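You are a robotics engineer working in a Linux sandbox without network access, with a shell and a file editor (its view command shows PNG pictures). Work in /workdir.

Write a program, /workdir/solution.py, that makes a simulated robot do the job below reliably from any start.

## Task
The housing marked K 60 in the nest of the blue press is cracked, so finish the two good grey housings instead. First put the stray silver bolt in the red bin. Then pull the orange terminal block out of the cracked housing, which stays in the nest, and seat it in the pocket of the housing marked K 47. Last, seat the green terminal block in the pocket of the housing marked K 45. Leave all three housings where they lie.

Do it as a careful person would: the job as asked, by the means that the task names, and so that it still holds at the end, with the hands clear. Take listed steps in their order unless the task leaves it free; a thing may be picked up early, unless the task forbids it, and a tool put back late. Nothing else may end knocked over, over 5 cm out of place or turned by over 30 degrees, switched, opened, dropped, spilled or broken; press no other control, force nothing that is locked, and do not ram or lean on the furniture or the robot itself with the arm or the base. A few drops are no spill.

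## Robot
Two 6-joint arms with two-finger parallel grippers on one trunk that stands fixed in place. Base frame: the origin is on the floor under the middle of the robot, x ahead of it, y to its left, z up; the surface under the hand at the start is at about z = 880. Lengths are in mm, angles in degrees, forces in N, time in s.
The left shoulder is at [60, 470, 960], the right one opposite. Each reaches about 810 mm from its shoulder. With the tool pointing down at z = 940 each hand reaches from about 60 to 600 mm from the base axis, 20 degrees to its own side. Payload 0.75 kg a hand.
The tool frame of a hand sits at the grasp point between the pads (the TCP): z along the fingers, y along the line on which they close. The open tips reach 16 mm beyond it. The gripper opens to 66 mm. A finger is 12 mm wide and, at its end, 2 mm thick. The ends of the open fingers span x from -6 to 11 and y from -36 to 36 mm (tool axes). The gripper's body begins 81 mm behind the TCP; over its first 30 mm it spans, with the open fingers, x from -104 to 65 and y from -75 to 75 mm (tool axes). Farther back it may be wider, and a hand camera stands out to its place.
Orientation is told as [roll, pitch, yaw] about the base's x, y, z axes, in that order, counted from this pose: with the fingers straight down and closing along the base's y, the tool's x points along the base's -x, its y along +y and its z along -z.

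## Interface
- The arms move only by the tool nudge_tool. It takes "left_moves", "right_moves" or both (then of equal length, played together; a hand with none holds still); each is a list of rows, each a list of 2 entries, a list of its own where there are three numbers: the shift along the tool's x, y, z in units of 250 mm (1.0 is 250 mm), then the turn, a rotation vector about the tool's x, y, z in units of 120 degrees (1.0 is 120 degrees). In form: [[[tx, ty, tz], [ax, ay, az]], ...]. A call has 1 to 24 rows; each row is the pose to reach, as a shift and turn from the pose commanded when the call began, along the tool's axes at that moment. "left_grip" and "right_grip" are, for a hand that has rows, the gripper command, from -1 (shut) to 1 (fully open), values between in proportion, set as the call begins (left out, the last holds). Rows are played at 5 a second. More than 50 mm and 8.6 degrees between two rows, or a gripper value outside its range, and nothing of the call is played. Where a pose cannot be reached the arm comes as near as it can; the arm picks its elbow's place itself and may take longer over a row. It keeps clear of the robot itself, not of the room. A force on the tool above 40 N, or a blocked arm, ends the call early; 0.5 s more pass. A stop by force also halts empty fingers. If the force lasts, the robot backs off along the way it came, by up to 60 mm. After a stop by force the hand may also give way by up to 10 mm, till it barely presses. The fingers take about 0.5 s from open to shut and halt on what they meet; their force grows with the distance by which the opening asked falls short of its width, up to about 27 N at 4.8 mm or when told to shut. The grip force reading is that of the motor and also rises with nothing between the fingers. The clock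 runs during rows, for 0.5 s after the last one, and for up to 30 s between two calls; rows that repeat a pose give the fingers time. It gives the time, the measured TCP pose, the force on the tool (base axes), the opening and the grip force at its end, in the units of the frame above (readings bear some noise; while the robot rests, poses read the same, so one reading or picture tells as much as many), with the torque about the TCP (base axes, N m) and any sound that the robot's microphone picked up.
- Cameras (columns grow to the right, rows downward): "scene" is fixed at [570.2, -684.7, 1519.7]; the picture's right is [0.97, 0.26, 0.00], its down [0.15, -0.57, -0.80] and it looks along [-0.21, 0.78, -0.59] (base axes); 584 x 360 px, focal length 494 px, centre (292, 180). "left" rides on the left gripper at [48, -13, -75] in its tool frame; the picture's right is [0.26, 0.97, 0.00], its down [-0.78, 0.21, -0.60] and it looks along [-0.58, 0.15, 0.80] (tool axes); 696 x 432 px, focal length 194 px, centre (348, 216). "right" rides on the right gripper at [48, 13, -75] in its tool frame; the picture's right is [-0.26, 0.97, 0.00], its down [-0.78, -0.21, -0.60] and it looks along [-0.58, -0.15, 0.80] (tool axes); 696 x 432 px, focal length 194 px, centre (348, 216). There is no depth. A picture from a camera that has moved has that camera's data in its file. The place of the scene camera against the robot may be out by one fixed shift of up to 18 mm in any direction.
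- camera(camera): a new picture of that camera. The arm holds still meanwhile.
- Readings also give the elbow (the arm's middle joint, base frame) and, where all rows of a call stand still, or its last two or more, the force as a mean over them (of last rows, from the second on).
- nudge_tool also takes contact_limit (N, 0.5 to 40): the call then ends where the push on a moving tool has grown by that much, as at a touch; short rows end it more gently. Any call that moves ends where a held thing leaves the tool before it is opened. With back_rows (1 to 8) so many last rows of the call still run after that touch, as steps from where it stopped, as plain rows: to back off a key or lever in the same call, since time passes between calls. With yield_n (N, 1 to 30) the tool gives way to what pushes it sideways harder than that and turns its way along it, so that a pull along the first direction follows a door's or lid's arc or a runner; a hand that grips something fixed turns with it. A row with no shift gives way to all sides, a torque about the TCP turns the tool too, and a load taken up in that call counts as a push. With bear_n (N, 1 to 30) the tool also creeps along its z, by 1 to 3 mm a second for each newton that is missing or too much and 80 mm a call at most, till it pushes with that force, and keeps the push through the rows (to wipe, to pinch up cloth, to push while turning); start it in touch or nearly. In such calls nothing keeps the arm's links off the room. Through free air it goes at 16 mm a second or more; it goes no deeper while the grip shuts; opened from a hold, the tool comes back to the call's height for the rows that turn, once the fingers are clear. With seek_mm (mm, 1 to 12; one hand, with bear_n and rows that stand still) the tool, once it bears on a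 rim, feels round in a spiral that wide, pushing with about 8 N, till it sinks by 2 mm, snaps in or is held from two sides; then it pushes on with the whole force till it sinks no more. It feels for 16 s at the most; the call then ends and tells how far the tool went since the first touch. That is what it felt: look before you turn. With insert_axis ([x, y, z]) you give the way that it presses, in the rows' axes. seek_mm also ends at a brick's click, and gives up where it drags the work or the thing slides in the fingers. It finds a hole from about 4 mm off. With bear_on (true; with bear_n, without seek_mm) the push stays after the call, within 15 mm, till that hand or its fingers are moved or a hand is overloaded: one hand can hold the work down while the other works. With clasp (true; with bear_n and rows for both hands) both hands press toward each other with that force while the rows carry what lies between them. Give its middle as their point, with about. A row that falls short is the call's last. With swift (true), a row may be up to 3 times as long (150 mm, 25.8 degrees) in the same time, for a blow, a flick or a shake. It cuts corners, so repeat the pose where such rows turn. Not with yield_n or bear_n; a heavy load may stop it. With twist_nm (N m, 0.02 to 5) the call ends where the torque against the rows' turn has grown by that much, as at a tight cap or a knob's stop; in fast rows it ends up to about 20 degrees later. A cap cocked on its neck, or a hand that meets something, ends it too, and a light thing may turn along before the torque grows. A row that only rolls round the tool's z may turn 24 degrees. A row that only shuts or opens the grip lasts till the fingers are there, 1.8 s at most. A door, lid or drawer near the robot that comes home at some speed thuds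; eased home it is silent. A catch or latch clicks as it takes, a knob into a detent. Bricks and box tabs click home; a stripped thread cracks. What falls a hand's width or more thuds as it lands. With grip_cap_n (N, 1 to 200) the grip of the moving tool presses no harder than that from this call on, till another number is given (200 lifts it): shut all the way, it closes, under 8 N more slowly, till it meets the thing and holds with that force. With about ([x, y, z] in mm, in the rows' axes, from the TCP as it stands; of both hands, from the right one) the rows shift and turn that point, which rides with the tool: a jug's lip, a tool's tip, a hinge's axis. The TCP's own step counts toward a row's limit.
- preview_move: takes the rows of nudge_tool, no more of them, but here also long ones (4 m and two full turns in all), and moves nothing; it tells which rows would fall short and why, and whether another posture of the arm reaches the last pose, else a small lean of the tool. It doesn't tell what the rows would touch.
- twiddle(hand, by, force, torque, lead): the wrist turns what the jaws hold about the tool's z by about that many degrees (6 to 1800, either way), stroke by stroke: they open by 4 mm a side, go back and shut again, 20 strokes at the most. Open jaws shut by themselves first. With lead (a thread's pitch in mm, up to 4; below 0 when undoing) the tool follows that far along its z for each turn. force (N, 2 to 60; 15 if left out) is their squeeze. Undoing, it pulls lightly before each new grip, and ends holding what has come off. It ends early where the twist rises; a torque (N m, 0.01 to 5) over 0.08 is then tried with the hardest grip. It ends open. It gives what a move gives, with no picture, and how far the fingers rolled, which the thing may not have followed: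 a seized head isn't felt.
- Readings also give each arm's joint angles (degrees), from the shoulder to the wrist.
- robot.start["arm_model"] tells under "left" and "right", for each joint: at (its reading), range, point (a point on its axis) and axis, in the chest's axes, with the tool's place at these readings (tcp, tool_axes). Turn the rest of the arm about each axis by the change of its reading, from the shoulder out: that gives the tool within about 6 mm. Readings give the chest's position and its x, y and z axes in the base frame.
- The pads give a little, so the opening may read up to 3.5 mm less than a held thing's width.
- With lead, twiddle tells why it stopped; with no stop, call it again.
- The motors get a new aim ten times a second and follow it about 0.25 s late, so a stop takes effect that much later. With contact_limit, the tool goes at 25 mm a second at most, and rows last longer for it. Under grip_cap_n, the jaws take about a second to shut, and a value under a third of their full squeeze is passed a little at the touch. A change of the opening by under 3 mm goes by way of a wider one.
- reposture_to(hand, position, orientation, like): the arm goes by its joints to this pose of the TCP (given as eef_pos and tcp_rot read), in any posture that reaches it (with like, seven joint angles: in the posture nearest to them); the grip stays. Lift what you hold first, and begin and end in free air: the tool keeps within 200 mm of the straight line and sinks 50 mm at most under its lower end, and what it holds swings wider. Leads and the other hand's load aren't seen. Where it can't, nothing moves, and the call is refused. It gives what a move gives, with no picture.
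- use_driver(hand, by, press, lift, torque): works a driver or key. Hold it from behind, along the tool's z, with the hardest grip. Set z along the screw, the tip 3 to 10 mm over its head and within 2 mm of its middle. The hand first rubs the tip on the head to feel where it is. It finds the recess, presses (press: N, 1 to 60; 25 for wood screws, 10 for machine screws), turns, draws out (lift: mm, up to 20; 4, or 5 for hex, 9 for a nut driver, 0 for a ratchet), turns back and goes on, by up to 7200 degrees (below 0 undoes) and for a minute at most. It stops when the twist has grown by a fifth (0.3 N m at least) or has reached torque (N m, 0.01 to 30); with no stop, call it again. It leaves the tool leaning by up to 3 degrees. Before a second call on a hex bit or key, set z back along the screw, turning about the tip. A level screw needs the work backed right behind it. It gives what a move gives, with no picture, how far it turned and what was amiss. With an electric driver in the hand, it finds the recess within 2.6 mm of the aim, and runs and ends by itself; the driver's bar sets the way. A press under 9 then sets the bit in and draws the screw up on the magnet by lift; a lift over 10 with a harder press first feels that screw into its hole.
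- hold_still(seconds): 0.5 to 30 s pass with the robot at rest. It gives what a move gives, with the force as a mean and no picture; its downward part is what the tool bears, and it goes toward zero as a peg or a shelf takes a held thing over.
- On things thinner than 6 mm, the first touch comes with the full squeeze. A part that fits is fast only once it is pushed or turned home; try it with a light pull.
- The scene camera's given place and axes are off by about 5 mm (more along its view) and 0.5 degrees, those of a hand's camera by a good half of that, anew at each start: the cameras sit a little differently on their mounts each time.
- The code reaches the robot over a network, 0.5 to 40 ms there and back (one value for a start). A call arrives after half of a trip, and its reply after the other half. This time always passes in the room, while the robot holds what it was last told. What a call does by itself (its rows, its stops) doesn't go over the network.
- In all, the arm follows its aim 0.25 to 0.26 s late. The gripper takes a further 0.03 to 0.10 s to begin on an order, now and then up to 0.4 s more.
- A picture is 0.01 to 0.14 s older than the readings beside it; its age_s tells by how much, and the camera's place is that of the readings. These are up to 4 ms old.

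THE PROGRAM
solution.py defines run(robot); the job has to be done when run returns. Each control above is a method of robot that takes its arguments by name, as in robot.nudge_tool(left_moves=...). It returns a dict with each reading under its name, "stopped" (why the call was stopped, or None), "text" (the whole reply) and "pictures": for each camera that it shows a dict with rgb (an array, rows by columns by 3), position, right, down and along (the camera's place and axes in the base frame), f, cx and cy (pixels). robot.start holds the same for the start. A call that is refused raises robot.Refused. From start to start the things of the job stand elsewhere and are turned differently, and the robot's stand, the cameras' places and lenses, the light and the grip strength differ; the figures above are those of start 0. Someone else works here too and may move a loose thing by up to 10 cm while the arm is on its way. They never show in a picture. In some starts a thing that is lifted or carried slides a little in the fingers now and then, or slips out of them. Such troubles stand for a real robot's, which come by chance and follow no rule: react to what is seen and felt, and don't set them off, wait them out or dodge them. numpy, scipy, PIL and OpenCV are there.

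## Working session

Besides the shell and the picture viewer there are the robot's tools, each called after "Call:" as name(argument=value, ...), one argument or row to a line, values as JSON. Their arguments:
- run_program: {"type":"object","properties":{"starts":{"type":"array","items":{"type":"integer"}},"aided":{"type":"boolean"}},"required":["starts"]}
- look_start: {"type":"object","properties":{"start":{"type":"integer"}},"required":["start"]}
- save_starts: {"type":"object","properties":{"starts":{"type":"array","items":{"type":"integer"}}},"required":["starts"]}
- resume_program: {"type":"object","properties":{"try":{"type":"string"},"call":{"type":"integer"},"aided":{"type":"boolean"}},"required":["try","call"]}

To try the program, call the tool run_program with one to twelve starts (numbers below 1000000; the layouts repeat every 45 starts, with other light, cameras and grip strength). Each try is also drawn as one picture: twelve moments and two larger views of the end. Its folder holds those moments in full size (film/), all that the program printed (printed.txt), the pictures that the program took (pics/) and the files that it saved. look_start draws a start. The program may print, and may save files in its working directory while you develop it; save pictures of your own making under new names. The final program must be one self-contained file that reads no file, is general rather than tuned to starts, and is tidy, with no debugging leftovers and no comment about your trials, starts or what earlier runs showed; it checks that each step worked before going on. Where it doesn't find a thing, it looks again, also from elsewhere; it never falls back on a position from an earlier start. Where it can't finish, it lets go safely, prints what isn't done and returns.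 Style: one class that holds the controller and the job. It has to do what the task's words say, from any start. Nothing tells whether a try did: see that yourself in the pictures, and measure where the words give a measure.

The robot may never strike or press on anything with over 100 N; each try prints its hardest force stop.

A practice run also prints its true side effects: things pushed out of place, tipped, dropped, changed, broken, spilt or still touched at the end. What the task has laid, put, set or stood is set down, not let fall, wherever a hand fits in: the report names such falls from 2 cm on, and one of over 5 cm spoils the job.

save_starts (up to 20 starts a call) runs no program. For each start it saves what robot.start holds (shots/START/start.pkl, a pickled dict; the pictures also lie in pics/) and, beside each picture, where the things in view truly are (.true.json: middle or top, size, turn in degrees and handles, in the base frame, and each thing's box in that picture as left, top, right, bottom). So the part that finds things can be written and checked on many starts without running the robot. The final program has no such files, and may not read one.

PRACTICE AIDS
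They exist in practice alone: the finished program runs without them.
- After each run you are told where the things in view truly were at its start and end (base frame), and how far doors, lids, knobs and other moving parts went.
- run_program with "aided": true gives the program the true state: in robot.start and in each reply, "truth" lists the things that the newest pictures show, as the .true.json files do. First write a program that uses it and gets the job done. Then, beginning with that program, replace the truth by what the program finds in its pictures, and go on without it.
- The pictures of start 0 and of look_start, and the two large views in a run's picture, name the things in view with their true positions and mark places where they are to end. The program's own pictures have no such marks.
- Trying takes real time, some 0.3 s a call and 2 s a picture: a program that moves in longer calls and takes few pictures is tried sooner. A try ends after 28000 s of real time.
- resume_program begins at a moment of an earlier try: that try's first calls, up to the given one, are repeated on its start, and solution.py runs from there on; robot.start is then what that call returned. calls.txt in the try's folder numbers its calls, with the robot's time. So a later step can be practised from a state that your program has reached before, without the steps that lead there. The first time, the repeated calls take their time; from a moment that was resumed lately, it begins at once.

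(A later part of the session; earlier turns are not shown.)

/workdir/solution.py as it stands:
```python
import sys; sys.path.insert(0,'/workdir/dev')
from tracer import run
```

```bash
cd /workdir; cat dev/p3.py; sed -n 1,330p dev/p4.py
```

```text
# -------------------------------------------------------------------------------------- arms

UPPER_ARM, FOREARM, HAND_LENGTH = 305.85, 300.0, 199.7
FINGERS_DOWN = np.diag([-1.0, 1.0, -1.0])
FINGERTIP = np.array([3.0, 0.0, 16.0])
FULL_OPENING = 66.0
# Joints: waist, shoulder (from upright), elbow, forearm roll, wrist bend, wrist roll.
JOINTS_LOW = np.array([-110, -60, 17, -150, 18, -168])
JOINTS_HIGH = np.array([110, 79, 150, 150, 118, 168])
# With a straighter elbow, the arm reads its own friction as a large force and may stop for it.
STRETCHED, EASY_REACH = 36.0, 576.0
# How far friction keeps each joint from its aim after it has turned up or down, and what the
# arm's weight adds to that at the shoulder for each mm of reach.
JOINT_PLAY = np.array([[-0.2, -0.68, -0.45, -0.15, -0.2, -0.12], [0.2, 0.68, 0.5, 0.15, 0.3, 0.12]])
SHOULDER_SAG = np.array([0.0025, 0.0045])
# How far the joints may truly be from their readings.
OFFSET_SPREAD = np.array([1.0, 1.2, 1.8, 2.5, 2.5, 2.5])


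def about(axis, angles):
    return spin(np.multiply.outer(angles, np.eye(3)["xyz".index(axis)]))


def arm_links(shoulder, joints):
    """The elbow, the wrist and the tool's pose; joints may be a whole stack of postures."""
    waist, lean, bend, roll, flex, twist = np.moveaxis(np.asarray(joints, float), -1, 0)
    forearm = about("z", waist) @ about("y", lean + bend)
    axes = forearm @ about("z", roll) @ about("y", flex) @ about("z", twist)
    elbow = shoulder + UPPER_ARM * (about("z", waist) @ about("y", lean))[..., 2]
    wrist = elbow + FOREARM * forearm[..., 2]
    return elbow, wrist, pose(wrist + HAND_LENGTH * axes[..., 2], axes)


def arm_joints(shoulder, tool):
    """The joints for a pose or a stack of poses, with the elbow up and the wrist bent forward."""
    x, y, z = np.moveaxis(tool[..., :3, 3] - HAND_LENGTH * tool[..., :3, 2] - shoulder, -1, 0)
    stretch = (x * x + y * y + z * z - UPPER_ARM ** 2 - FOREARM ** 2) / (2 * UPPER_ARM * FOREARM)
    bend = np.arccos(np.clip(stretch, -1, 1))
    lean = np.arctan2(np.hypot(x, y), z) - np.arctan2(FOREARM * np.sin(bend), UPPER_ARM + FOREARM * np.cos(bend))
    waist, lean, bend = np.degrees([np.arctan2(y, x), lean, bend])
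    hand = about("y", -lean - bend) @ about("z", -waist) @ tool[..., :3, :3]
    wrist = np.degrees([np.arctan2(hand[..., 1, 2], hand[..., 0, 2]), np.arccos(np.clip(hand[..., 2, 2], -1, 1)),
                        np.arctan2(hand[..., 2, 1], -hand[..., 2, 0])])
    return np.stack([waist, lean, bend, *wrist], axis=-1)


def joint_lag(joints, play, way):
    """How far joints rest from their aims; way is 1 for those that turned up last, -1 for down."""
    lean, bend = np.radians([joints[..., 1:2], joints[..., 2:3]])
    reach = (UPPER_ARM * np.sin(lean) + FOREARM * np.sin(lean + bend)) * np.eye(6)[1]
    rising, falling = (friction + sag * reach for friction, sag in zip(play, SHOULDER_SAG))
    return (rising + falling) / 2 + way * (rising - falling) / 2


def joint_room(joints):
    return np.minimum(joints - JOINTS_LOW, JOINTS_HIGH - joints).min(axis=-1)


def stretch_costs(joints):
    return (np.maximum(STRETCHED - joints[..., 2], 0) / 9) ** 2


def swing_between(shoulder, start, end):
    """Poses between two others, as the joints turn evenly and the height changes evenly."""
    count = 2 + int(np.abs(np.diff(arm_joints(shoulder, np.array([start, end])), axis=0) * (3, 3, 2, 1.2, 1.2, 1.2)).max() / 8)
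    tools = arm_links(shoulder, np.linspace(arm_joints(shoulder, start), arm_joints(shoulder, end), count))[2]
    tools[:, 2, 3] = np.linspace(start[2, 3], end[2, 3], count)
    return tools[1:-1]


def lattice(low, high, spacing):
    """Points on the edges of a box."""
    ticks = [np.linspace(a, b, 1 + int(np.ceil((b - a) / spacing))) for a, b in zip(low, high)]
    points = np.array(list(product(*ticks)))
    return points[np.sum((points == low) | (points == high), axis=1) >= 2]


def hand_points(hand, opening):
    """Points on the fingers, the gripper's body, the cameras and the line of sight, in the tool's frame."""
    sections = [[np.interp(z, FINGER[::-1, 0], column[::-1]) for column in FINGER.T] for z in range(16, -73, -8)]
    finger = np.array([(x, opening / 2 + y, z) for z, x0, x1, y0, y1 in sections
                       for x, y in ((x0, y0), (x0, y1), ((x0 + x1) / 2, y1), (x1, y1), (x1, y0))])
    side = 1 if hand == "right" else -1
    return np.vstack([finger, finger * (1, -1, 1), lattice((-22, -75, -112), (22, 75, -81), 16),
                      lattice((45, 5, -94), (65, 25, -74), 10) * (1, side, 1),
                      lattice((-108, -23, -140), (-60, 23, -92), 24),
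                      lattice((-30, -30, -215), (30, 30, -125), 30),
                      np.linspace((16, 4 * side, -25), (48, 13 * side, -75), 7)])


def box_distance(points, low, high):
    """How far points are from a box; negative inside it."""
    beyond = np.maximum(np.float32(low) - points, points - np.float32(high))
    x, y, z = np.moveaxis(beyond, -1, 0)
    deepest = np.maximum(np.maximum(x, y), z)
    return np.where(deepest < 0, deepest, np.sqrt(sum(np.maximum(k, 0) ** 2 for k in (x, y, z))))


def distance_from(points, frame, boxes):
    local = np.float32(apply(inverse(frame), points))
    return np.min([box_distance(local, *box) for box in boxes], axis=0)


# ------------------------------------------------------------------------------------ grasps

SET_DOWN_TILTS = np.arange(-45, 56, 5)


def combinations(*choices):
    return np.array(list(product(*choices)), float).T


def pointing(tip, heading, tilt, lean=0.0):
    """The tool with its fingertips at a place. Tilt swings them toward the heading, the camera under them."""
    return pose(tip, about("z", heading) @ about("x", lean) @ FINGERS_DOWN @ about("y", -tilt)) @ pose(-FINGERTIP)


def block_grasps(block, skews, depth):
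    """Grips on a block from above, in its own frame. Skewed ones turn it as the fingers close."""
    top = upper_side(block)
    half = np.abs(top) @ BLOCK_HALF
    side, skew, tilt = combinations((0, 90, 180, 270), skews, np.arange(-55, 76, 5))
    tip = np.outer(half[2] - depth + 5 * np.abs(np.sin(np.radians(tilt))), UP)
    width = 2 * np.where(side % 180, half[0], half[1])
    return SimpleNamespace(poses=pose(axes=top.T) @ pointing(tip, side + skew, tilt),
                           openings=width + 14 + np.abs(skew) / 3, costs=(tilt / 50) ** 2 + np.abs(skew) / 8)


def bolt_grasps(bolt):
    """Grips across the bolt's thread, in its own frame."""
    turns = range(0, 360, 45 if bolt[2, 0] > 0.95 else 180)
    along, turn, tilt, lean, opening = combinations(range(-15, 16, 5), turns, range(-45, 46, 15),
                                                    (0, 12, -12, 24, -24), (20, 28))
    axis = apply(bolt, np.outer(along, (1, 0, 0)))
    lowest = BENCH + 2 + np.abs(np.sin(np.radians([lean, tilt])) * [opening / 2, 5 + 0 * opening]).sum(axis=0)
    tip = np.c_[axis[:, :2], np.maximum(axis[:, 2] - 8, lowest)]
    shallow = np.maximum(tip[:, 2] - axis[:, 2] + 6, 0)
    return SimpleNamespace(poses=inverse(bolt) @ pointing(tip, yaw_of(bolt) + turn, tilt, lean), openings=opening,
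                           costs=((along + 8 * bolt[2, 0]) / 14) ** 2 + (tilt / 40) ** 2 + (lean / 20) ** 2 + (28 - opening) / 10
                           + shallow ** 2 / 2)


def bin_grasps(_):
    """Pinches on the bin's walls, in its own frame."""
    wall, along, flip, tilt = combinations((0, 90, 180, 270), range(-50, 51, 25), (0, 180), range(-45, 46, 15))
    tip = np.outer(along, (1, 0, 0)) + (0, 93, BIN_HEIGHT - 20)
    return SimpleNamespace(poses=pose(axes=about("z", wall)) @ pointing(tip, flip, tilt),
                           openings=np.full(len(wall), 40.0), costs=(along / 50) ** 2 + (tilt / 30) ** 2)


def set_down_costs(holds):
    """For blocks held so in the tool, how badly each of SET_DOWN_TILTS stands them upright."""
    upward = pointing((0, 0, 0), 0, SET_DOWN_TILTS)[:, 2, :3] @ holds[..., :3, :3]
    lean = np.degrees(np.arccos(np.clip(np.abs(upward).max(axis=-1), 0, 1)))
    quarter_turns = np.round(1 - upward[..., 2])
    return np.where(lean < 24, lean / 10 + (SET_DOWN_TILTS / 55) ** 4 + 10 * quarter_turns, np.inf)


def lowered_onto(tools, load, height):
    """Tool poses, each moved up or down till the lowest point of its load is at a height."""
    return shifted(tools, np.outer(height - apply(tools, load)[..., 2].min(axis=1), UP))


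# --------------------------------------------------------------------------------------- job

class Job:
    """The controller and the job. A RuntimeError is a setback: the step is then taken up again."""

    HOVER = 95.0
    PATIENCE = 500.0

    def __init__(self, robot):
        self.robot, self.state = robot, robot.start
        chest = np.array(robot.start["chest position"])
        self.shoulder = {hand: chest + robot.start["arm_model"][hand]["point"][1] for hand in HANDS}
        self.play = {hand: JOINT_PLAY for hand in HANDS}
        self.aim, self.aim_known = {}, {}
        for hand in HANDS:
            self.guess_aim(hand)
        self.offsets = {hand: np.zeros(6) for hand in HANDS}
        self.doubt = {hand: np.diag(OFFSET_SPREAD ** 2) for hand in HANDS}
        self.mount = {hand: self.find_mount(hand) for hand in HANDS}
        self.hand = None
        self.things = {}
        self.held = None
        self.bin_trail = [np.zeros(3)]

    # ------------------------------------------------------------------------------- moving

    def reading(self, hand):
        axes = Rotation.from_euler("xyz", self.state[hand + "_tcp_rot"], degrees=True).as_matrix()
        return pose(self.state[hand + "_eef_pos"], axes @ FINGERS_DOWN)

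    def joints(self, hand):
        return arm_joints(self.shoulder[hand], self.reading(hand))

    def tool(self):
        """The working hand's pose: its reading, corrected by what its camera has shown."""
        return arm_links(self.shoulder[self.hand], self.joints(self.hand) + self.offsets[self.hand])[2]

    def opening(self):
        return self.state[self.hand + "_opening"]

    def guess_aim(self, hand):
        """The robot does not tell the pose it was last told; the next free move puts this guess right."""
        joints = self.joints(hand)
        self.aim[hand] = arm_links(self.shoulder[hand], joints - joint_lag(joints, self.play[hand], 0))[2]
        self.aim_known[hand] = False

    def send(self, aims, retries=3, **options):
        """Plays poses. It goes on after a stop only where a stretched arm has misread its friction."""
        hand, rows = self.hand, []
        for aim in aims:
            rows += list(line_between(rows[-1] if rows else self.aim[hand], aim, 30 if self.held else 48, 8.4))
        while rows:
            steps = inverse(self.aim[hand]) @ rows[:24]
            moves = [[(step[:3, 3] / 250).tolist(), (turn_of(step[:3, :3]) / 120).tolist()] for step in steps]
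            self.state = self.robot.nudge_tool(**{hand + "_moves": moves}, **options)
            stopped, push = self.state["stopped"], self.state[hand + "_contact_force"]
            self.aim[hand] = self.aim[hand] @ steps[-1]
            if stopped:
                self.state = self.robot.hold_still(seconds=1.0)
                self.guess_aim(hand)
            self.check_hold()
            misread = self.joints(hand)[2] < STRETCHED and push[2] < 15
            if not stopped:
                rows = rows[24:]
            elif retries and (misread or "left the tool" in stopped):
                retries -= 1
                rows = rows[np.argmin([sum(gap_between(self.aim[hand], row)) for row in rows[:24]]):]
            else:
                raise RuntimeError(stopped)

    def check_hold(self):
        if self.held and self.opening() < 0.4 * self.held.width - 2:
            name, self.held = self.held.name, None
            self.things[name] = level(*self.tool()[:2, 3], BENCH + 10)
            raise RuntimeError(f"{name}: slipped out of the fingers")

    def grip(self, opening, rows=2):
        self.send([self.aim[self.hand]] * rows, **{self.hand + "_grip": min(1, 2 * opening / FULL_OPENING - 1)})

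    def follow(self, path, free=True):
        """Plays a path of poses, leading each joint by its play, which it learns from free moves."""
        hand, shoulder = self.hand, self.shoulder[self.hand]
        joints = np.vstack([self.joints(hand), arm_joints(shoulder, np.array(path)) - self.offsets[hand]])
        way = np.clip(np.diff(joints, axis=0) * len(path) / 0.1, -1, 1)
        lag = joint_lag(joints, self.play[hand], np.vstack([way[0], way]))
        aims = arm_links(shoulder, joints - lag)[2]
        self.send([*aims, aims[-1]])
        miss = self.joints(hand) - joints[-1]
        if free and self.aim_known[hand]:
            lesson = np.clip(miss, -0.8, 0.8) * (0.2 + np.outer((0.1, -0.1), way[-1]))
            self.play[hand] = np.clip(self.play[hand] + lesson, JOINT_PLAY - 1.8, JOINT_PLAY + 1.8)
        elif free:
            self.aim[hand] = arm_links(shoulder, joints[-1] - lag[-1] + miss)[2]
            self.aim_known[hand] = True

    def move(self, goal, step=15):
        self.follow(line_between(self.tool(), goal, step))

    def press(self, goal):
        """A slow move that may end in contact."""
        self.follow(line_between(self.tool(), goal, 4), free=False)

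    def sink(self, depth):
        """Lowers the hand, or leans on what it touches, by the shoulder alone, so that it keeps its aim."""
        hand, shoulder = self.hand, self.shoulder[self.hand]
        aim = arm_joints(shoulder, self.aim[hand])
        aim[1] = max(aim[1], self.joints(hand)[1] - self.play[hand][0, 1])
        turn = np.degrees(depth / np.linalg.norm(self.tool()[:2, 3] - shoulder[:2])) * np.eye(6)[1]
        self.send(arm_links(shoulder, np.linspace(aim, aim + turn, 4))[2])

    def above(self, hand, tools, height, straight=25):
        """Poses on the way out from tool poses: straight up at first, then also back."""
        shift = height * UP - 0.8 * max(0, height - straight) * tools[..., :3, 2] * (1, 1, 0)
        wrist = tools[..., :3, 3] - HAND_LENGTH * tools[..., :3, 2] - self.shoulder[hand]
        before, after = (np.linalg.norm(span, axis=-1, keepdims=True) for span in (wrist + 20 * UP, wrist + shift))
        overreach = np.maximum(after - np.maximum(before, EASY_REACH), 0)
        return shifted(tools, shift - 1.2 * overreach * unit((wrist + shift) * (1, 1, 0)))

    def rise(self, height):
        self.follow([self.above(self.hand, self.tool(), h) for h in np.linspace(0, height, 2 + int(height / 15))[1:]])

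    def route(self, goal, cruise, straight):
        """Poses that lead out from here up to a cruising height, across, and down to the goal."""
        hand, points, legs = self.hand, self.body(), []
        for end, rising in ((self.tool(), straight), (goal, 25)):
            lift = max(0, cruise - apply(end, points)[:, 2].min())
            legs.append([self.above(hand, end, height, rising)
                         for height in np.linspace(0, lift, 1 + int(np.ceil(lift / 20)))])
        up, down = legs
        across = swing_between(self.shoulder[hand], up[-1], down[-1])
        return np.array([self.tool(), *up[straight >= 0:], *across, *down[::-1]])

    def travel(self, goal):
        """Goes to a pose in free air by the lowest way that keeps clear of everything."""
        options = []
        for straight, cruise in product((25, -15), range(35 if self.held else 105, 230, 20)):
            way = self.route(goal, BENCH + cruise, straight)
            places = apply(way, self.body())
            gaps = self.clearance(places).min(axis=1)
            leaving, arriving = (gaps[end] + np.abs(places - places[end]).max(axis=(1, 2)) / 5 for end in (0, -1))
            shortfall = np.max(np.minimum(30, np.minimum(leaving, arriving) - 4) - gaps)
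            options.append((shortfall, gaps.min(), way))
            if shortfall <= 0:
                break
        shortfall, gap, way = min(options, key=lambda option: option[0])
        if shortfall > 5 and gap < 4:
            raise RuntimeError("no free way")
        self.follow(way[1:])

    def park(self):
        if self.hand:
            if self.tool()[2, 3] < BENCH + 80:
                self.rise(40)
            self.travel(pointing(self.shoulder[self.hand] + (250, 0, 150), 0, 0))
            self.hand = None

    def work_with(self, hand):
        if hand != self.hand:
            self.park()
            self.hand = hand

    # ----------------------------------------------------------------------------- planning

    def body(self):
        """Points on the working hand and on what it holds, in the tool's frame."""
        points = hand_points(self.hand, self.opening())
        return np.vstack([points, self.load()]) if self.held else points

    def load(self):
        return apply(self.held.pose, lattice(*SOLIDS[self.held.name][-1], 14))

    def clearance(self, points, skip=(), things=None):
        """How far points are from the bench and from the things on it."""
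        gaps = np.full(points.shape[:-1], 999.0) if "bench" in skip else points[..., 2] - BENCH
        for name, frame in (things or self.things).items():
            if name not in skip:
                gaps = np.minimum(gaps, distance_from(points, frame, SOLIDS[name]))
        return gaps

    def inland(self, places):
        """How far places are from the bench's edge."""
        return -distance_from(places, self.things["press"], [BENCH_SHADOW])

    def strain(self, hand, tools, openings, skip=(), things=None):
        """What speaks against each tool pose and the way out from it: joint limits and lack of room."""
        stages = np.array([self.above(hand, tools, height) for height in (0, 20, 55, self.HOVER)])
        joints = arm_joints(self.shoulder[hand], stages)
        spare = joint_room(joints).min(axis=0)
        possible = (spare > 0) & (np.ptp(joints, axis=0).max(axis=1) < 90)
        costs = np.where(possible, 3 * np.maximum(1 - spare / 12, 0) ** 2 + stretch_costs(joints[1]), np.inf)
        openings = np.broadcast_to(openings, costs.shape)
        for opening in np.unique(openings[possible]):
            chosen = possible & (openings == opening)
            points = hand_points(hand, opening)
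            behind_tips = FINGERTIP[2] - points[:, 2]
            places = apply(stages[:, chosen], points)
            gaps = np.minimum(self.clearance(places, (*skip, "bench"), things),
                              np.where(behind_tips > 20, places[..., 2] - BENCH, 99))
            room = (gaps / np.minimum(2 + behind_tips / 10, 13)).min(axis=(0, 2))
            costs[chosen] += np.where(room > 0.1, 4 * np.maximum(1.5 - room, 0) ** 2, np.inf)
        return costs

    def ranked_grasps(self, name, grasps, sequel, skip):
        """Hands and grips for a thing, cheapest first; sequel gives the costs of what follows the grip."""
        options = []
        for hand in HANDS:
            tools = self.things[name] @ grasps.poses
            costs = grasps.costs + self.strain(hand, tools, grasps.openings, skip)
            possible = np.isfinite(costs)
            if possible.any():
                costs[possible] += sequel(hand, grasps.poses[possible])
            if hand == self.hand:
                costs -= 0.7 * np.exp(-np.abs(tools - self.tool())[:, :3, :3].max(axis=(1, 2)))
            options += [SimpleNamespace(hand=hand, pose=grasps.poses[i], opening=grasps.openings[i], cost=costs[i])
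                        for i in np.argsort(costs)[:25]]
        return sorted(options, key=lambda option: option.cost)

    def viewpoints(self, place, count, spread):
        """The nearer hand, and poses from which its camera sees a place from different sides."""
        hand = min(HANDS, key=lambda hand: np.linalg.norm(place - self.shoulder[hand]) - 40 * (hand == self.hand))
        heading, tilt = combinations(range(0, 360, 15), (0, 15, 30, 45, -15, -30, -45))
        tools = self.above(hand, pointing(place, heading, tilt), max(60, BENCH + 115 - place[2]))
        joints = arm_joints(self.shoulder[hand], tools)
        gaps = self.clearance(apply(tools, hand_points(hand, FULL_OPENING))).min(axis=1)
        eyes = (tools @ self.mount[hand])[:, :3, 3]
        hidden = self.clearance(np.linspace(eyes, place, 40)[:-8], ["bench"]).min(axis=0) < 4
        costs = np.where((joint_room(joints) > 0) & (gaps > 22),
                         np.abs(tilt) / 20 + np.abs(joints[:, 5]) / 120 + 2 * stretch_costs(joints) + 10 * hidden, np.inf)
        chosen = []
        while len(chosen) < count and np.isfinite(costs.min()):
            chosen.append(costs.argmin())
            costs[np.linalg.norm(eyes - eyes[chosen[-1]], axis=1) < spread] = np.inf
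        return hand, tools[chosen]

    # ------------------------------------------------------------------------------- seeing

    def find_mount(self, hand):
        """Where the camera truly sits on the hand, from the fingers' outline in its picture."""
        picture = self.robot.start["pictures"][hand]
        view = make_view(picture, inverse(self.reading(hand)) @ camera_pose(picture))
        view.rgb = np.minimum(view.rgb, 120)
        edges = finger_edges(self.state[hand + "_opening"])
        fits = [fit_edges(view, level(x, y, 0), edges, (12, 8, 5, 3, 2, 2), (3, 3, 3, 0.3, 0.3, 0.3),
                          expected=np.eye(4)) for x, y in ((0, 0), (3, 3), (3, -3), (-3, 3), (-3, -3))]
        return inverse(max(fits, key=lambda fit: fit.marks).pose) @ view.camera

    def look(self):
        picture = self.robot.camera(camera=self.hand)["pictures"][self.hand]
        view = make_view(picture, self.tool() @ self.mount[self.hand])
        view.blind = silhouette(view, finger_solids(self.tool(), self.opening()), 3)
        return view

    def look_at_scene(self):
        picture = self.robot.camera(camera="scene")["pictures"]["scene"]
        return make_view(picture, camera_pose(picture))

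    def look_around(self, place, count, spread=60):
        """Views of a place from up to count sides, each taken only when it is asked for."""
        hand, tools = self.viewpoints(place, count, spread)
        for tool in tools:
            self.work_with(hand)
            self.travel(tool)
            if self.opening() < 45:
                self.grip(FULL_OPENING)
            yield self.look()

    def search_places(self, near):
        places = [np.array([x, y, BENCH + 15]) for x in (330, 520) for y in (-330, -160, 0, 160, 330)]
        return sorted(places, key=lambda place: np.linalg.norm(place - near))

    def level_on(self, view, frame, height, noise, top=np.eye(3)):
        """Learns the joints' offsets from a thing that lies flat at a known height; corrects it and the view."""
        hand, before = self.hand, self.tool()
        trials = self.joints(hand) + self.offsets[hand] + np.eye(7, 6, -1)
        frames = arm_links(self.shoulder[hand], trials)[2] @ inverse(before) @ frame
        miss, *others = np.c_[frames[:, 2, 3] - height, np.degrees(frames[:, :2, :3] @ top[2])]
        effect, doubt = np.transpose(others - miss), self.doubt[hand] + np.diag((OFFSET_SPREAD / 25) ** 2)
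        gain = doubt @ effect.T @ inverse(effect @ doubt @ effect.T + np.diag((0.5, 0.16, 0.16)) * noise ** 2)
        self.offsets[hand], self.doubt[hand] = self.offsets[hand] - gain @ miss, doubt - gain @ effect @ doubt
        change = self.tool() @ inverse(before)
        view.camera = change @ view.camera
        return change @ frame

    def spot_housing(self, view, near, reach):
        """The pose of a loose housing within reach mm of where it was, or None."""
        grey, flat = hiding(view, view.blind | coloured(view)), level(*near[:2, 3], BENCH + RIM_HEIGHT, yaw_of(near))
        fit = fit_edges(grey, near, HOUSING_EDGES, (5, 3, 2, 2), (3, 3, 1.2, 0.3, 0.3, 1), expected=flat)
        if (fit.share < 0.65 or fit.marks < 12) and reach:
            guesses = [near] + housing_guesses(view, near[:2, 3] - reach, near[:2, 3] + reach, 3)
            fits = [fit_housing(grey, guess) for guess in guesses]
            fit = max(fits, key=lambda fit: min(fit.marks, 60) - gap_between(near, fit.pose)[0] / 10)
        in_place = fit.count > 30 and gap_between(near, fit.pose)[0] < 2.5
        if fit.share > 0.55 and (fit.marks > 12 or in_place):
            return self.level_on(view, fit.pose, BENCH + RIM_HEIGHT, max(1, 120 / fit.count) ** 2)
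        return None

    def see_housing(self, view, name, reach=15):
        frame = self.spot_housing(view, self.things[name], reach)
        if frame is None or read_label(view, frame) not in (name, None):
            return False
        self.things[name] = frame
        return True

    def see_bin(self, view):
        """Updates the bin's pose where enough of it shows."""
        fit = fit_bin(view, self.things["bin"], (10, 10, 0.5, 0.3, 0.3, 3))
        red = np.mean(colour_mask(view, "red") & ~view.blind)
        if not fit.sure and red > 0.04 and (frame := find_bin(view)) is not None:
            fit = fit_bin(view, frame, (10, 10, 0.5, 0.3, 0.3, 3))
        if fit.sure:
            self.things["bin"] = level(*fit.pose[:2, 3], BENCH, yaw_of(fit.pose))
        return fit.sure

    def see_nest(self, view):
        """Updates the press and the cracked housing with the orange block in it."""
        edges, tint, frame = np.vstack([NEST_EDGES, SEATED_EDGES]), COLOURS["orange"][3], self.things[NEST]
        if view.camera[2, 3] - frame[2, 3] > 55:
            fit = fit_housing(view, frame, edges, tint)
            for blob in colour_blobs(view, "orange", frame[2, 3] + 8)[:3]:
                if fit.share < 0.55 and np.linalg.norm(blob.place - frame[:3, 3]) < 70:
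                    fit = fit_housing(view, level(*blob.place[:2], frame[2, 3], yaw_of(frame)), edges, tint)
        else:
            fit = fit_edges(view, slide_onto_edges(view, [frame], edges, 4, tint), edges, (4, 3, 2, 2),
                            (1.5, 1.5, 1.5, 0.1, 0.1, 0.1), tint, frame)
        if fit.share < 0.45 or fit.count < 25:
            return False
        frame = self.level_on(view, fit.pose, BENCH + NEST_RIM_HEIGHT, max(1, 120 / fit.count))
        self.things.update({"press": frame, NEST: frame, "orange": frame @ SEATED})
```

```bash
cd /workdir; sed -n 331,620p dev/p4.py
```

```text
        return True

    def see_block(self, view, colour, afresh=False):
        """Updates a loose block's pose; afresh, it may lie anywhere in the view and on any side."""
        near = self.things[colour]
        self.see_near_housing(view, near[:3, 3], 110)
        by_bin = silhouette(view, [apply(self.things["bin"], corners(*BIN_BOX))], 25)
        view = hiding(view, view.blind | by_bin & colour_mask(view, "red"))
        fit = fit_block(view, colour, near, (4, 4, 4, 1.5, 1.5, 3))
        if afresh or not fit.sure:
            blobs = [blob for blob in colour_blobs(view, colour, BENCH + 14) if on_bench(blob.place)
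                     and 15 < blob.width < 75 and np.linalg.norm(blob.place - near[:3, 3]) < 200]
            if not blobs:
                return False
            fit = find_block(view, colour, blobs[0])
            if not fit.sure or fit.marks < 6:
                self.things[colour] = fit.pose if fit.sure else level(*blobs[0].place)
                return False
        top = upper_side(fit.pose)
        flat = angle_between(fit.pose[:3, :3] @ top[2], UP) < 8
        if flat and self.clearance(np.r_[fit.pose[:2, 3], BENCH + 2], (colour, "bench")) > 8:
            height = BENCH + np.abs(top[2]) @ BLOCK_HALF
            fit.pose = squared(self.level_on(view, fit.pose, height, 3.7, top), UP)
        self.things[colour] = fit.pose
        return True

    def see_held_block(self, view):
        """Measures how the block sits in the fingers, and hides it in the view."""
        colour, expected = self.held.name, self.tool() @ self.held.pose
        solid = apply(expected, BLOCK_CORNERS)
        rims = [self.things[name][2, 3] for name in (NEST, *HOUSINGS) if level_gap(self.things[name], expected) < 8]
        proud = np.maximum(solid, (-np.inf, -np.inf, max(rims, default=0) + 1.5))
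        bare = hiding(view, grown(silhouette(view, [solid]) & ~silhouette(view, [proud]), 3))
        steady = fit_block(bare, colour, expected, (2, 2, 2, 0.7, 0.7, 3))
        loose = fit_block(bare, colour, expected, (3, 3, 3, 4, 4, 4))
        loose = fit_block(bare, colour, loose.pose, (3, 3, 3, 4, 4, 4))
        fit = loose if loose.score > steady.score + 0.1 and loose.cover > steady.cover - 0.02 else steady
        near = silhouette(view, [apply(expected, 1.6 * BLOCK_CORNERS)])
        if fit.score < 1.7 and (blobs := colour_blobs(hiding(view, ~near), colour, expected[2, 3])):
            turns = combinations(range(-24, 25, 8), range(-60, 61, 8), range(-24, 25, 8)).T @ self.tool()[:3, :3].T
            other = match_block(bare, colour, blobs[0].mask, nudged(expected, np.c_[0 * turns, turns]), [8] * 6, 40)
            fit = other if other.marks > 6 and other.score > fit.score + 0.1 else fit
        seen = fit.share > 0.45 and fit.cover > min(0.8, 1.35 - fit.share) and fit.marks > 4
        if seen:
            slid = np.any(np.greater(gap_between(expected, fit.pose), (2, 3)))
            frame = fit.pose if slid else nudged(expected, twist_between(expected, fit.pose) / 2)
            self.held.pose = inverse(self.tool()) @ frame
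        view.blind |= silhouette(view, [apply(self.tool() @ self.held.pose, BLOCK_CORNERS)], 3)
        return seen

    def see_bolt(self, view):
        """Checks that the bolt still lies where it did, and corrects its place."""
        lie = bolt_lie(self.things["bolt"])
        self.see_near_housing(view, lie[:3])
        lie, shine = (find_standing_bolt([view], lie[:3], 12) if lie[4] > 80 else
                      refine_bolt([view], lie, np.array([2, 2, 0.2, 1, 1])))
        if shine > 0.3:
            self.things["bolt"] = bolt_pose(lie)
        return shine > 0.3

    def see_near_housing(self, view, place, radius=200):
        name = min(HOUSINGS, key=lambda name: np.linalg.norm(self.things[name][:3, 3] - place))
        near = np.linalg.norm(self.things[name][:3, 3] - place) < radius
        return name if near and self.see_housing(view, name, 120) else None

    # ------------------------------------------------------------------------------ finding

    def note_layout(self, view):
        """Notes the press, the bin and the green block where they are still unknown."""
        if "press" not in self.things and (frame := find_press(view)) is not None:
            self.things.update({"press": frame, NEST: frame, "orange": frame @ SEATED})
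        if "bin" not in self.things and (frame := find_bin(view)) is not None:
            self.things["bin"] = frame
        if "green" not in self.things and (place := block_place(view, "green")) is not None:
            self.things["green"] = level(*place)

    def name_housing(self, guess):
        """Reads the label of a housing that was seen from afar; gives how far off that sight was."""
        for view in self.look_around(apply(guess, (25, 0, 0)), 3):
            frame = self.spot_housing(view, guess, 120)
            if frame is not None and (name := read_label(view, frame)):
                self.things[name] = frame
                return frame[:3, 3] - guess[:3, 3]
        return None

    def survey(self):
        wanted = {"press", "bin", "green", *HOUSINGS}
        first = self.look_at_scene()
        self.note_layout(first)
        for hand in HANDS:
            self.work_with(hand)
        self.park()
        second = self.look_at_scene()
        self.note_layout(second)
        guesses = []
        for new in find_housings(first) + find_housings(second):
            if all(gap_between(new, old)[0] > 60 for old in guesses + [self.things.get(NEST, pose())]):
                guesses.append(new)
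        misses = [self.name_housing(guess) for guess in sorted(guesses, key=lambda guess: -guess[1, 3])]
        misses = [miss for miss in misses if miss is not None and np.linalg.norm(miss) < 45]
        for name in self.things.keys() - set(HOUSINGS) if misses else ():
            self.things[name] = shifted(self.things[name], np.mean(misses, axis=0))
        for place in self.search_places(self.shoulder["right"]):
            if wanted <= self.things.keys():
                return True
            for view in self.look_around(place + 70 * UP, 2):
                self.note_layout(view)
                for guess in find_housings(view):
                    if all(gap_between(guess, frame)[0] > 40 for frame in self.things.values()):
                        self.name_housing(guess)
        raise RuntimeError("not found: " + ", ".join(sorted(wanted - self.things.keys())))

    def inspect_block(self, colour, place, leads=2):
        """Looks at a place from up to three sides, and goes after the block if it shows off to one side."""
        self.things[colour] = level(*place)
        for view in self.look_around(place, 3, spread=115):
            seen = self.see_block(view, colour, afresh=True)
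            shown = np.r_[self.things[colour][:2, 3], BENCH + 15]
            self.see_bin(view)
            if leads and np.linalg.norm(shown - place) > 55:
                return self.inspect_block(colour, shown, leads - 1)
            if seen:
                return True
        return False

    def find_loose_block(self, colour):
        """Looks where the block was, then where the scene camera shows it, then all over the bench."""
        last = self.things[colour][:3, 3]
        if self.inspect_block(colour, last):
            return
        self.park()
        shown = block_place(self.look_at_scene(), colour)
        places = ([] if shown is None else [shown]) + self.search_places(last)
        if not any(self.inspect_block(colour, place) for place in places):
            raise RuntimeError(f"the {colour} block is not to be seen")

    def bench_views(self, place):
        """Three views of the bench around a place, brought into line by a housing where one shows."""
        views, anchors = [], []
        for view in self.look_around(place, 3):
            name = self.see_near_housing(view, place)
            self.see_bin(view)
            bench, *press = (apply(self.things["press"], corners(*box)) for box in (BENCH_TOP, *PRESS_BOXES))
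            views.append(hiding(view, view.blind | silhouette(view, press, 5) | ~silhouette(view, [bench], 10)))
            anchors.append((name, self.things.get(name)))
        for view, (name, frame) in zip(views, anchors):
            if name and gap_between(frame, self.things[name])[0] < 12:
                view.camera = self.things[name] @ inverse(frame) @ view.camera
        return views

    def find_stray_bolt(self):
        """Looks where the bolt was, then round the housings, then all over the bench."""
        places = [self.things[name][:3, 3] for name in ("bolt", *HOUSINGS) if name in self.things]
        for place in places + self.search_places(places[0]):
            for _ in range(3):
                views = self.bench_views(place)
                lie, shine = find_bolt(views, [self.things[name] for name in HOUSINGS])
                if shine < 0.6 and len(views) > 1:
                    standing, gleam = find_standing_bolt(views, place, 130)
                    if gleam > 0.5:
                        return bolt_pose(standing)
                if lie is None or max(glint(view, lie[None])[0] for view in views) < 0.5:
                    break
                if shine > 0.45 and np.linalg.norm(lie[:2] - place[:2]) < 75:
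                    return bolt_pose(lie)
                place = lie[:3]
        raise RuntimeError("the bolt is not to be seen")

    # ----------------------------------------------------------------------------- handling

    def pick(self, name, grasps_for, sequel, see, skip):
        """Plans a grip, steers into it by the camera, and closes the fingers."""
        for _ in range(5):
            grasps = grasps_for(self.things[name])
            grasp = self.ranked_grasps(name, grasps, sequel, skip)[0]
            if name != "bin" and self.make_room(name, self.ranked_grasps(name, grasps, sequel, (*skip, "bin")), grasp):
                continue
            if np.isinf(grasp.cost):
                raise RuntimeError(f"{name}: no hand can get a grip")
            self.work_with(grasp.hand)
            hover = self.above(self.hand, self.things[name] @ grasp.pose, self.HOVER - 15)
            if np.all(np.less(gap_between(self.tool(), hover), (35, 14))):
                break
            self.travel(hover)
            self.track(name, see, 30 if name == "bin" else 60)
        else:
            raise RuntimeError(f"{name}: no settled plan for a grip")
        self.grip(grasp.opening)
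        for height in (50, 25, 10, 0, 0, 0):
            self.move(self.above(self.hand, self.things[name] @ grasp.pose, height), 15 if height else 5)
            self.track(name, see, 12, close=height < 30 or name == "bin")
            if gap_between(self.tool(), self.things[name] @ grasp.pose)[0] < 1.6:
                break
        self.grip(0, rows=4)
        if self.opening() < (0.3 if name == "bin" else 5):
            self.grip(grasp.opening)
            raise RuntimeError(f"{name}: the fingers closed on nothing")
        self.held = SimpleNamespace(name=name, pose=inverse(self.tool()) @ self.things.pop(name),
                                    width=self.opening(), tries=0)

    def track(self, name, see, tolerance, close=False):
        """Looks for a thing again on the way to it; from close by it need not show clearly."""
        before, view = self.things[name], self.look()
        seen = see(view)
        if not (seen or close) or gap_between(before, self.things[name])[0] > tolerance:
            raise RuntimeError(f"{name}: not where it was")
        if not seen:
            self.things[name] = before
        if name != "bin":
            self.see_bin(view)

    def release(self, spare):
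        held, self.held = self.held, None
        self.things[held.name] = self.tool() @ held.pose
        self.grip(self.opening() + spare, rows=3)

    def lay_down(self, goal):
        self.move(self.above(self.hand, goal, 25))
        self.move(raised(goal, 8), 8)
        self.press(raised(goal, -1))
        self.release(14)
        self.rise(self.HOVER - 15)

    def free_slides(self, shifts, margin):
        """Those shifts by which the bin can slide without nearing another thing or the bench's edge."""
        frame = self.things["bin"]
        free = self.inland(frame[:3, 3] + shifts) >= min(70, self.inland(frame[:3, 3]))
        for name in self.things.keys() - {"bin"}:
            points = apply(self.things[name], np.vstack([lattice(*box, 20) for box in SOLIDS[name]]))
            points = points[points[:, 2] < BENCH + BIN_HEIGHT]
            if len(points) and not self.is_binned(name):
                gaps = distance_from(points - np.linspace(0, shifts, 8)[:, :, None], frame, [BIN_SHADOW]).min(axis=2)
                free &= gaps.min(axis=0) >= np.minimum(margin, gaps[0] - 1.5)
        return shifts[free]

    def crowding(self, name, grasp, shifts):
        """How much the bin would be in the way of a grip after each of several shifts."""
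        way = np.array([self.above(grasp.hand, self.things[name] @ grasp.pose, height) for height in (0, 25, 55)])
        points = apply(way, hand_points(grasp.hand, grasp.opening)).reshape(-1, 3)
        points = points[points[:, 2] < BENCH + BIN_HEIGHT + 25]
        gaps = distance_from(points - shifts[:, None], self.things["bin"], [BIN_BOX]).min(axis=1)
        return np.where(gaps > 3, (np.maximum(24 - gaps, 0) / 7) ** 2, np.inf)

    def make_room(self, name, grasps, hindered):
        """Slides the bin out of the way of one of some grips, if that is much better than the hindered grip."""
        present = hindered.cost + self.crowding(name, hindered, np.zeros((1, 3)))[0] / 2
        if present < grasps[0].cost + 4 or self.is_binned(name):
            return False
        heading, distance = combinations(range(0, 360, 15), (25, 45, 65, 90, 120))
        shifts = self.free_slides(about("z", heading)[:, :, 0] * distance[:, None], 18)
        costs = np.min([grasp.cost + self.crowding(name, grasp, shifts) for grasp in grasps], axis=0)
        costs += np.linalg.norm([shifts, self.bin_trail[-1] + shifts], axis=2).sum(axis=0) / 150
        helps = costs.min(initial=np.inf) + 3 < present
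        if helps:
            self.slide_bin(shifts[costs.argmin()])
        return helps

    def slide_bin(self, shift):
        def sequel(hand, grasps):
            return self.strain(hand, shifted(self.things["bin"], shift) @ grasps, 40, ["bin"])

        self.pick("bin", bin_grasps, sequel, self.see_bin, ())
        start = self.tool()
        try:
            self.move(shifted(start, shift + 3 * UP), 8)
        finally:
            self.bin_trail.append(self.bin_trail[-1] + (self.tool() - start)[:3, 3] * (1, 1, 0))
            self.release(30)
        self.rise(60)
        self.see_bin(self.look())

    def seating_costs(self, hand, grasps, housing, skip=()):
        """What speaks against seating a block that is gripped so, without changing the grip."""
        tools = self.things[housing] @ SEATED @ grasps
        tips, eyes = apply(grasps, [FINGERTIP])[:, 0], (grasps @ self.mount[hand])[:, :3, 3]
        fitting = (tips[:, 2] > -1) & (eyes[:, 2] > 48) & (grasps[:, 2, 2] < -0.68)
        costs = np.full(len(grasps), np.inf)
        if fitting.any():
            openings = np.where(np.abs(grasps[fitting, 0, 1]) > 0.7, 43, 33)
            costs[fitting] = self.strain(hand, tools[fitting], openings, (housing, *skip))
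        side_shows = np.clip((np.abs(eyes) - BLOCK_HALF)[:, :2].max(axis=1) / 15, 0, 1)
        return costs + np.maximum(75 - eyes[:, 2], 0) / 15 + 0.8 * (1 - side_shows)

    def pick_block(self, colour, housing, in_nest=False):
        def sequel(hand, grasps):
            return np.minimum(self.seating_costs(hand, grasps, housing, [colour]),
                              4 + set_down_costs(inverse(grasps)).min(axis=1))

        if in_nest:
            self.pick(colour, lambda block: block_grasps(block, (0, 4, -4), 8.5), sequel, self.see_nest, (colour, NEST))
```

```bash
cd /workdir; sed -n 621,870p dev/p4.py
```

```text
        else:
            self.pick(colour, lambda block: block_grasps(block, (0, 10, -10, 22, -22), 9), sequel,
                      lambda view: self.see_block(view, colour), (colour,))
            self.held.pose = squared(shifted(self.held.pose, (0, -self.held.pose[1, 3], 0)), (0, 1, 0))

    def set_down(self, near):
        """Puts what the hand holds on a free part of the bench, within easy reach of a shoulder."""
        spots = combinations(range(270, 640, 25), range(-450, 451, 25), [BENCH + 10]).T
        gaps = np.minimum(self.clearance(spots, ["bench"]), self.inland(spots) - 15)
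        spot_costs = (np.linalg.norm(spots - self.tool()[:3, 3], axis=1) / 150 + np.maximum(75 - gaps, 0) / 12
                      + np.maximum(np.linalg.norm(spots - near, axis=1) - 470, 0) / 40)
        tilt_costs = set_down_costs(self.held.pose)
        spot, heading, tilt = np.int32(combinations(np.flatnonzero(gaps > 40), range(0, 360, 15), np.argsort(tilt_costs)[:3]))
        tools = lowered_onto(pointing(spots[spot], heading, SET_DOWN_TILTS[tilt]), self.load(), BENCH)
        joints = arm_joints(self.shoulder[self.hand], tools)
        effort = np.abs(joints - arm_joints(self.shoulder[self.hand], self.tool())).max(axis=1) / 150
        costs = np.where(joint_room(joints) > 5, spot_costs[spot] + tilt_costs[tilt] + effort, np.inf)
        likely = np.argsort(costs)[:600]
        costs = costs[likely] + self.strain(self.hand, tools[likely], self.opening() + 14)
        if np.isinf(costs.min()):
            raise RuntimeError("no free place on the bench")
        goal = tools[likely[costs.argmin()]]
        self.travel(self.above(self.hand, goal, 40))
        self.lay_down(goal)

    def misfit(self, housing, reach=0):
        """The held block's shift and turn from its seat, in the housing's axes."""
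        before, view = self.things[housing], self.look()
        seen = [self.see_held_block(view), self.see_housing(view, housing, reach)]
        if not (all(seen) if reach else any(seen)):
            raise RuntimeError(f"{housing}: block and pocket are not both in sight")
        misfit = twist_between(SEATED, inverse(self.things[housing]) @ self.tool() @ self.held.pose)
        if level_gap(before, self.things[housing]) > 20 or np.linalg.norm(misfit[3:]) > 12:
            raise RuntimeError(f"{housing}: the pocket has moved, or the block has turned in the fingers")
        return misfit

    def over_seat(self, housing, height, aside=(0, 0)):
        return self.things[housing] @ shifted(SEATED, (*aside, height)) @ inverse(self.held.pose)

    def sighting_pose(self, housing):
        """A pose over a housing from which the fingers and the held block hide little of it."""
        hand, shifts = self.hand, combinations(*[(0, 20, -20, 40, -40, 60, -60)] * 2, [0]).T
        tools = shifted(self.above(hand, self.over_seat(housing, 0), 55), shifts)
        view = make_view(self.robot.start["pictures"][hand], self.mount[hand])
        view.blind = silhouette(view, finger_solids(pose(), self.opening()) + [self.load()], 6)
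        shown = [len(visible_edges(view, frame, HOUSING_EDGES)[0]) for frame in inverse(tools) @ self.things[housing]]
        gaps = self.clearance(apply(tools, self.body())).min(axis=1)
        joints = arm_joints(self.shoulder[hand], tools)
        merits = np.minimum(shown, 200) - np.linalg.norm(shifts, axis=1) - 30 * stretch_costs(joints)
        return tools[np.where((joint_room(joints) > 0) & (gaps >= min(20, gaps[0])), merits, -np.inf).argmax()]

    def depth_in(self, housing):
        """How far the highest corner of the held block's underside is below the pocket's rim."""
        return -apply(nudged(SEATED, self.misfit(housing)), BLOCK_CORNERS[::2])[:, 2].max()

    def enter_pocket(self, housing, aside):
        """Lines the block up just over the rim and lowers it; tells whether it went in."""
        for _ in range(4):
            self.move(self.over_seat(housing, POCKET_DEPTH + 4, aside), 6)
            misfit = self.misfit(housing)
            if np.abs(misfit[:2] - aside).max() < 0.8 and np.abs(misfit[3:]).max() < 2.5:
                break
        self.press(self.over_seat(housing, POCKET_DEPTH - 3.5, aside))
        if self.depth_in(housing) < 1.2:
            return False
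        self.press(self.over_seat(housing, POCKET_DEPTH - 7, aside))
        return self.depth_in(housing) > 3.5

    def insert(self, housing):
        self.travel(self.sighting_pose(housing))
        self.misfit(housing, 130)
        self.travel(self.over_seat(housing, 28))
        self.misfit(housing)
        asides = [(0, 0)] * 3 + [(0.8, 0), (-0.8, 0), (0, 0.8), (0, -0.8), *product((1, -1), repeat=2)]
        if not any(self.enter_pocket(housing, aside) for aside in asides):
            raise RuntimeError(f"{housing}: the block does not enter the pocket")
        self.press(self.over_seat(housing, 1))
        unloaded = self.aim[self.hand]
        for _ in range(3):
            self.sink(3)
            if self.misfit(housing)[2] < 1.2:
                break
        self.send([unloaded])
        self.release(6)
        self.move(raised(self.tool(), 20), 7)
        self.rise(30)

    def is_seated(self, view, colour, housing):
        if not (self.see_nest(view) if housing == NEST else self.see_housing(view, housing, 120)):
            return False
        seat = self.things[housing]
        fit = fit_edges(view, seat, SEATED_EDGES, (6, 4, 3, 2, 2), (1, 1, 4, 3, 3, 2), COLOURS[colour][3])
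        miss = twist_between(seat, fit.pose)
        return fit.share > 0.55 and np.abs(miss[:3]).max() < 2.2 and np.abs(miss[3:]).max() < 5

    def look_into(self, housing, count):
        return self.look_around(apply(self.things[housing], (0, -60 * (housing == NEST), 0)), count)

    def sits_in(self, colour, housing):
        """Whether a block that was last seen at a housing is seated in it."""
        near = level_gap(self.things[colour], self.things[housing]) < 60
        return near and any(self.is_seated(view, colour, housing) for view in self.look_into(housing, 2))

    # -------------------------------------------------------------------------------- steps

    def is_binned(self, name):
        return distance_from(self.things[name][:3, 3], self.things["bin"], [BIN_SHADOW]) < -6

    def bin_bolt(self):
        if not self.held:
            self.things["bolt"] = self.find_stray_bolt()
            if not self.is_binned("bolt"):
                self.pick("bolt", bolt_grasps, lambda hand, grasps: 0, self.see_bolt, ("bolt",))
                self.rise(self.HOVER)
        if self.held:
            self.lay_bolt_in_bin()
        if self.is_binned("bolt"):
            del self.things["bolt"]
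        return "bolt" not in self.things

    def lay_bolt_in_bin(self):
        for _ in range(3):
            before, goal = self.things["bin"], self.place_in_bin()
            self.travel(self.above(self.hand, goal, self.HOVER + 15))
            if not self.see_bin(self.look()) and (frame := find_bin(self.look_at_scene())) is not None:
                self.things["bin"] = frame
            if gap_between(before, self.things["bin"])[0] < 25:
                break
        goal = self.place_in_bin()
        self.travel(self.above(self.hand, goal, self.HOVER))
        self.lay_down(goal)
        view = self.look()
        lie, shine = refine_bolt([view], bolt_lie(self.things["bolt"]), np.array([10, 10, 3, 15, 10]))
        if shine > 0.4:
            self.things["bolt"] = bolt_pose(lie)
        if not self.see_bin(view) and shine <= 0.4:
            raise RuntimeError("neither the bolt nor the bin is in sight")

    def place_in_bin(self):
        x, y, heading, tilt = combinations((0, 20, -20, 40, -40), (0, 20, -20, 40, -40), range(0, 360, 30), range(-30, 46, 15))
        tools = lowered_onto(self.things["bin"] @ pointing(np.c_[x, y, 0 * x], heading, tilt), self.load(), BENCH + BIN_FLOOR + 2)
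        bolts = tools @ self.held.pose
        turning = np.abs(tools - self.tool())[:, :3, :3].max(axis=(1, 2))
        costs = (self.strain(self.hand, tools, self.opening() + 14) + (x * x + y * y) / 1000
                 + (bolts[:, 2, 3] - BENCH) / 6 + turning)
        if np.isinf(costs.min()):
            raise RuntimeError("the bin is out of reach")
        return tools[costs.argmin()]

    def pull_orange(self):
        if self.held or gap_between(self.things["orange"], self.things[NEST] @ SEATED)[0] > 5:
            return True
        for view in self.look_into(NEST, 3):
            if self.see_nest(view):
                self.see_bin(view)
                break
        self.pick_block("orange", "K 47", in_nest=True)
        start, nest = self.tool(), self.things[NEST]
        self.move(raised(start, 18), 4)
        view = self.look()
        self.see_held_block(view)
        stayed, lifted = (fit_edges(view, frame, NEST_EDGES, (4, 3, 2, 2), [1.5] * 6).count
                          for frame in (nest, self.tool() @ inverse(start) @ nest))
        if lifted > stayed + 15:
            self.lay_down(start)
            raise RuntimeError("the cracked housing came up with the block")
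        self.rise(16)
        return True

    def seat(self, colour, housing):
        """Takes the block one stage nearer to its seat, and tells whether it is seated."""
        if not self.held and self.sits_in(colour, housing):
            return True
        if not self.held and colour == "orange" and self.sits_in(colour, NEST):
            self.pull_orange()
        if not self.held:
            self.find_loose_block(colour)
            self.pick_block(colour, housing)
            self.rise(30)
            self.see_held_block(self.look())
        self.held.tries += 1
        in_vain = self.held.tries > 3
        if in_vain or self.seating_costs(self.hand, inverse(self.held.pose)[None], housing)[0] > 9:
            self.set_down(min(self.shoulder.values(), key=lambda at: np.linalg.norm(at - self.things[housing][:3, 3])))
            if in_vain and not any(self.see_housing(view, housing, 130) for view in self.look_into(housing, 3)):
                raise RuntimeError(f"{housing} is not to be seen")
            return False
        self.insert(housing)
        return self.is_seated(self.look(), colour, housing)

    def return_bin(self):
        """Slides the bin back to its place, or else to the earliest stop on its trail that it can get to."""
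        errors = combinations(range(-24, 25, 6), range(-24, 25, 6), [0]).T
        for stop, place in enumerate(self.bin_trail):
            back = place - self.bin_trail[-1]
            if np.linalg.norm(back) < 20:
                break
            shifts = self.free_slides(back + errors, 8)
            misses = np.linalg.norm(shifts - back, axis=1)
            if misses.min(initial=np.inf) < np.linalg.norm(back) - 15:
                self.slide_bin(shifts[misses.argmin()])
                del self.bin_trail[max(stop, 1):-1]
                break
        return np.linalg.norm(self.bin_trail[-1]) < 40

    def attempt(self, step, tries):
        """Takes a step up again and again till it has worked, or its tries or its time are spent."""
        deadline = self.state["time_s"] + self.PATIENCE
        while tries and self.state["time_s"] < deadline:
            tries -= 1
            try:
                if step():
                    return True
            except (RuntimeError, self.robot.Refused) as setback:
                print("Setback:", setback)
                with suppress(RuntimeError, self.robot.Refused):
                    if self.hand and self.tool()[2, 3] < BENCH + 110:
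                        self.rise(35)
        return False

    def clear_hands(self):
        if self.held:
            self.set_down(self.shoulder[self.hand])
        self.park()
        return True

    def run(self):
        steps = [("finding the things on the bench", self.survey, 2),
                 ("putting the bolt in the red bin", self.bin_bolt, 14),
                 ("pulling the orange block out of K 60", self.pull_orange, 8),
                 ("seating the orange block in K 47", lambda: self.seat("orange", "K 47"), 20),
                 ("seating the green block in K 45", lambda: self.seat("green", "K 45"), 20)]
        while steps and self.attempt(*steps[0][1:]):
            steps.pop(0)
            if len(steps) == 1:
                self.attempt(self.return_bin, 3)
        if self.held:
            self.attempt(self.clear_hands, 3)
        for step in (("sliding the bin back", self.return_bin, 3), ("clearing the hands", self.clear_hands, 3)):
            if not self.attempt(*step[1:]):
                steps.append(step)
        print("Not done: " + "; ".join(step[0] for step in steps) if steps else "The job is done.")


def run(robot):
    Job(robot).run()
```

```bash
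cd /workdir; cp dev/job.py dev/job_v3.py; cp dev/job.py solution.py; dev/sm 025_start45 | tail -60; cat dev/sm; cat dev/tr
```

```text
 1 TRUE bolt [ 411 -170 888 -155 60]
 1 TRUE terminal block [621 72 893 -59 0]
 1 TRUE switch housing [299 169 892 -3 0]
 16 > pick bolt (bolt) t=37
 16 > slide_bin [ 0. 120. 0.] t=37
 16 > pick bin () t=37
 38 TRUE red reject bin [467 68 920 -94 0]
 65 TRUE bolt [ 476 94 892 -112 60]
 65 > pull_orange t=117
 68 > pick orange (orange,K 60) t=121
 68 > slide_bin [ 0. 120. 0.] t=121
 68 > pick bin () t=121
 87 TRUE bolt [ 475 213 892 -113 60]
 87 TRUE red reject bin [466 187 920 -95 0]
104 > set_down [ 60.1 -470. 960. ] t=172
113 TRUE terminal block [ 345 -98 893 -117 0]
113 > pick orange (orange) t=192
125 > insert K 47 t=203
157 TRUE terminal block [ 420 -208 901 -90 0]
157 > slide_bin [ 0.9 -241.9 0. ] t=228
157 > pick bin () t=228
176 TRUE bolt [ 475 -26 892 -113 60]
180 > pick green (green) t=266
199 > insert K 45 t=287
232 TRUE terminal block [271 166 901 -6 0]
232 TRUE switch housing [294 175 892 -6 0]
234 cpu 20 
#!/bin/sh
# sm RUN : outline of a run
grep "TRUE\|XX\|!!\|> s[el][ti]\|> p[ui]\|> ins\|cpu\|Error" /workdir/runs/$1/trace.txt | sed 's/  */ /g' | cut -c1-90
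#!/bin/sh
# tr RUN FROMCALL TOCALL
awk -v a=$2 -v b=$3 '$1>=a && $1<=b' /workdir/runs/$1/trace.txt | grep -v "see_bin\|see_housing True\|,bin)\|${4:-zzzz}" | sed 's/  */ /g' | cut -c1-170
```

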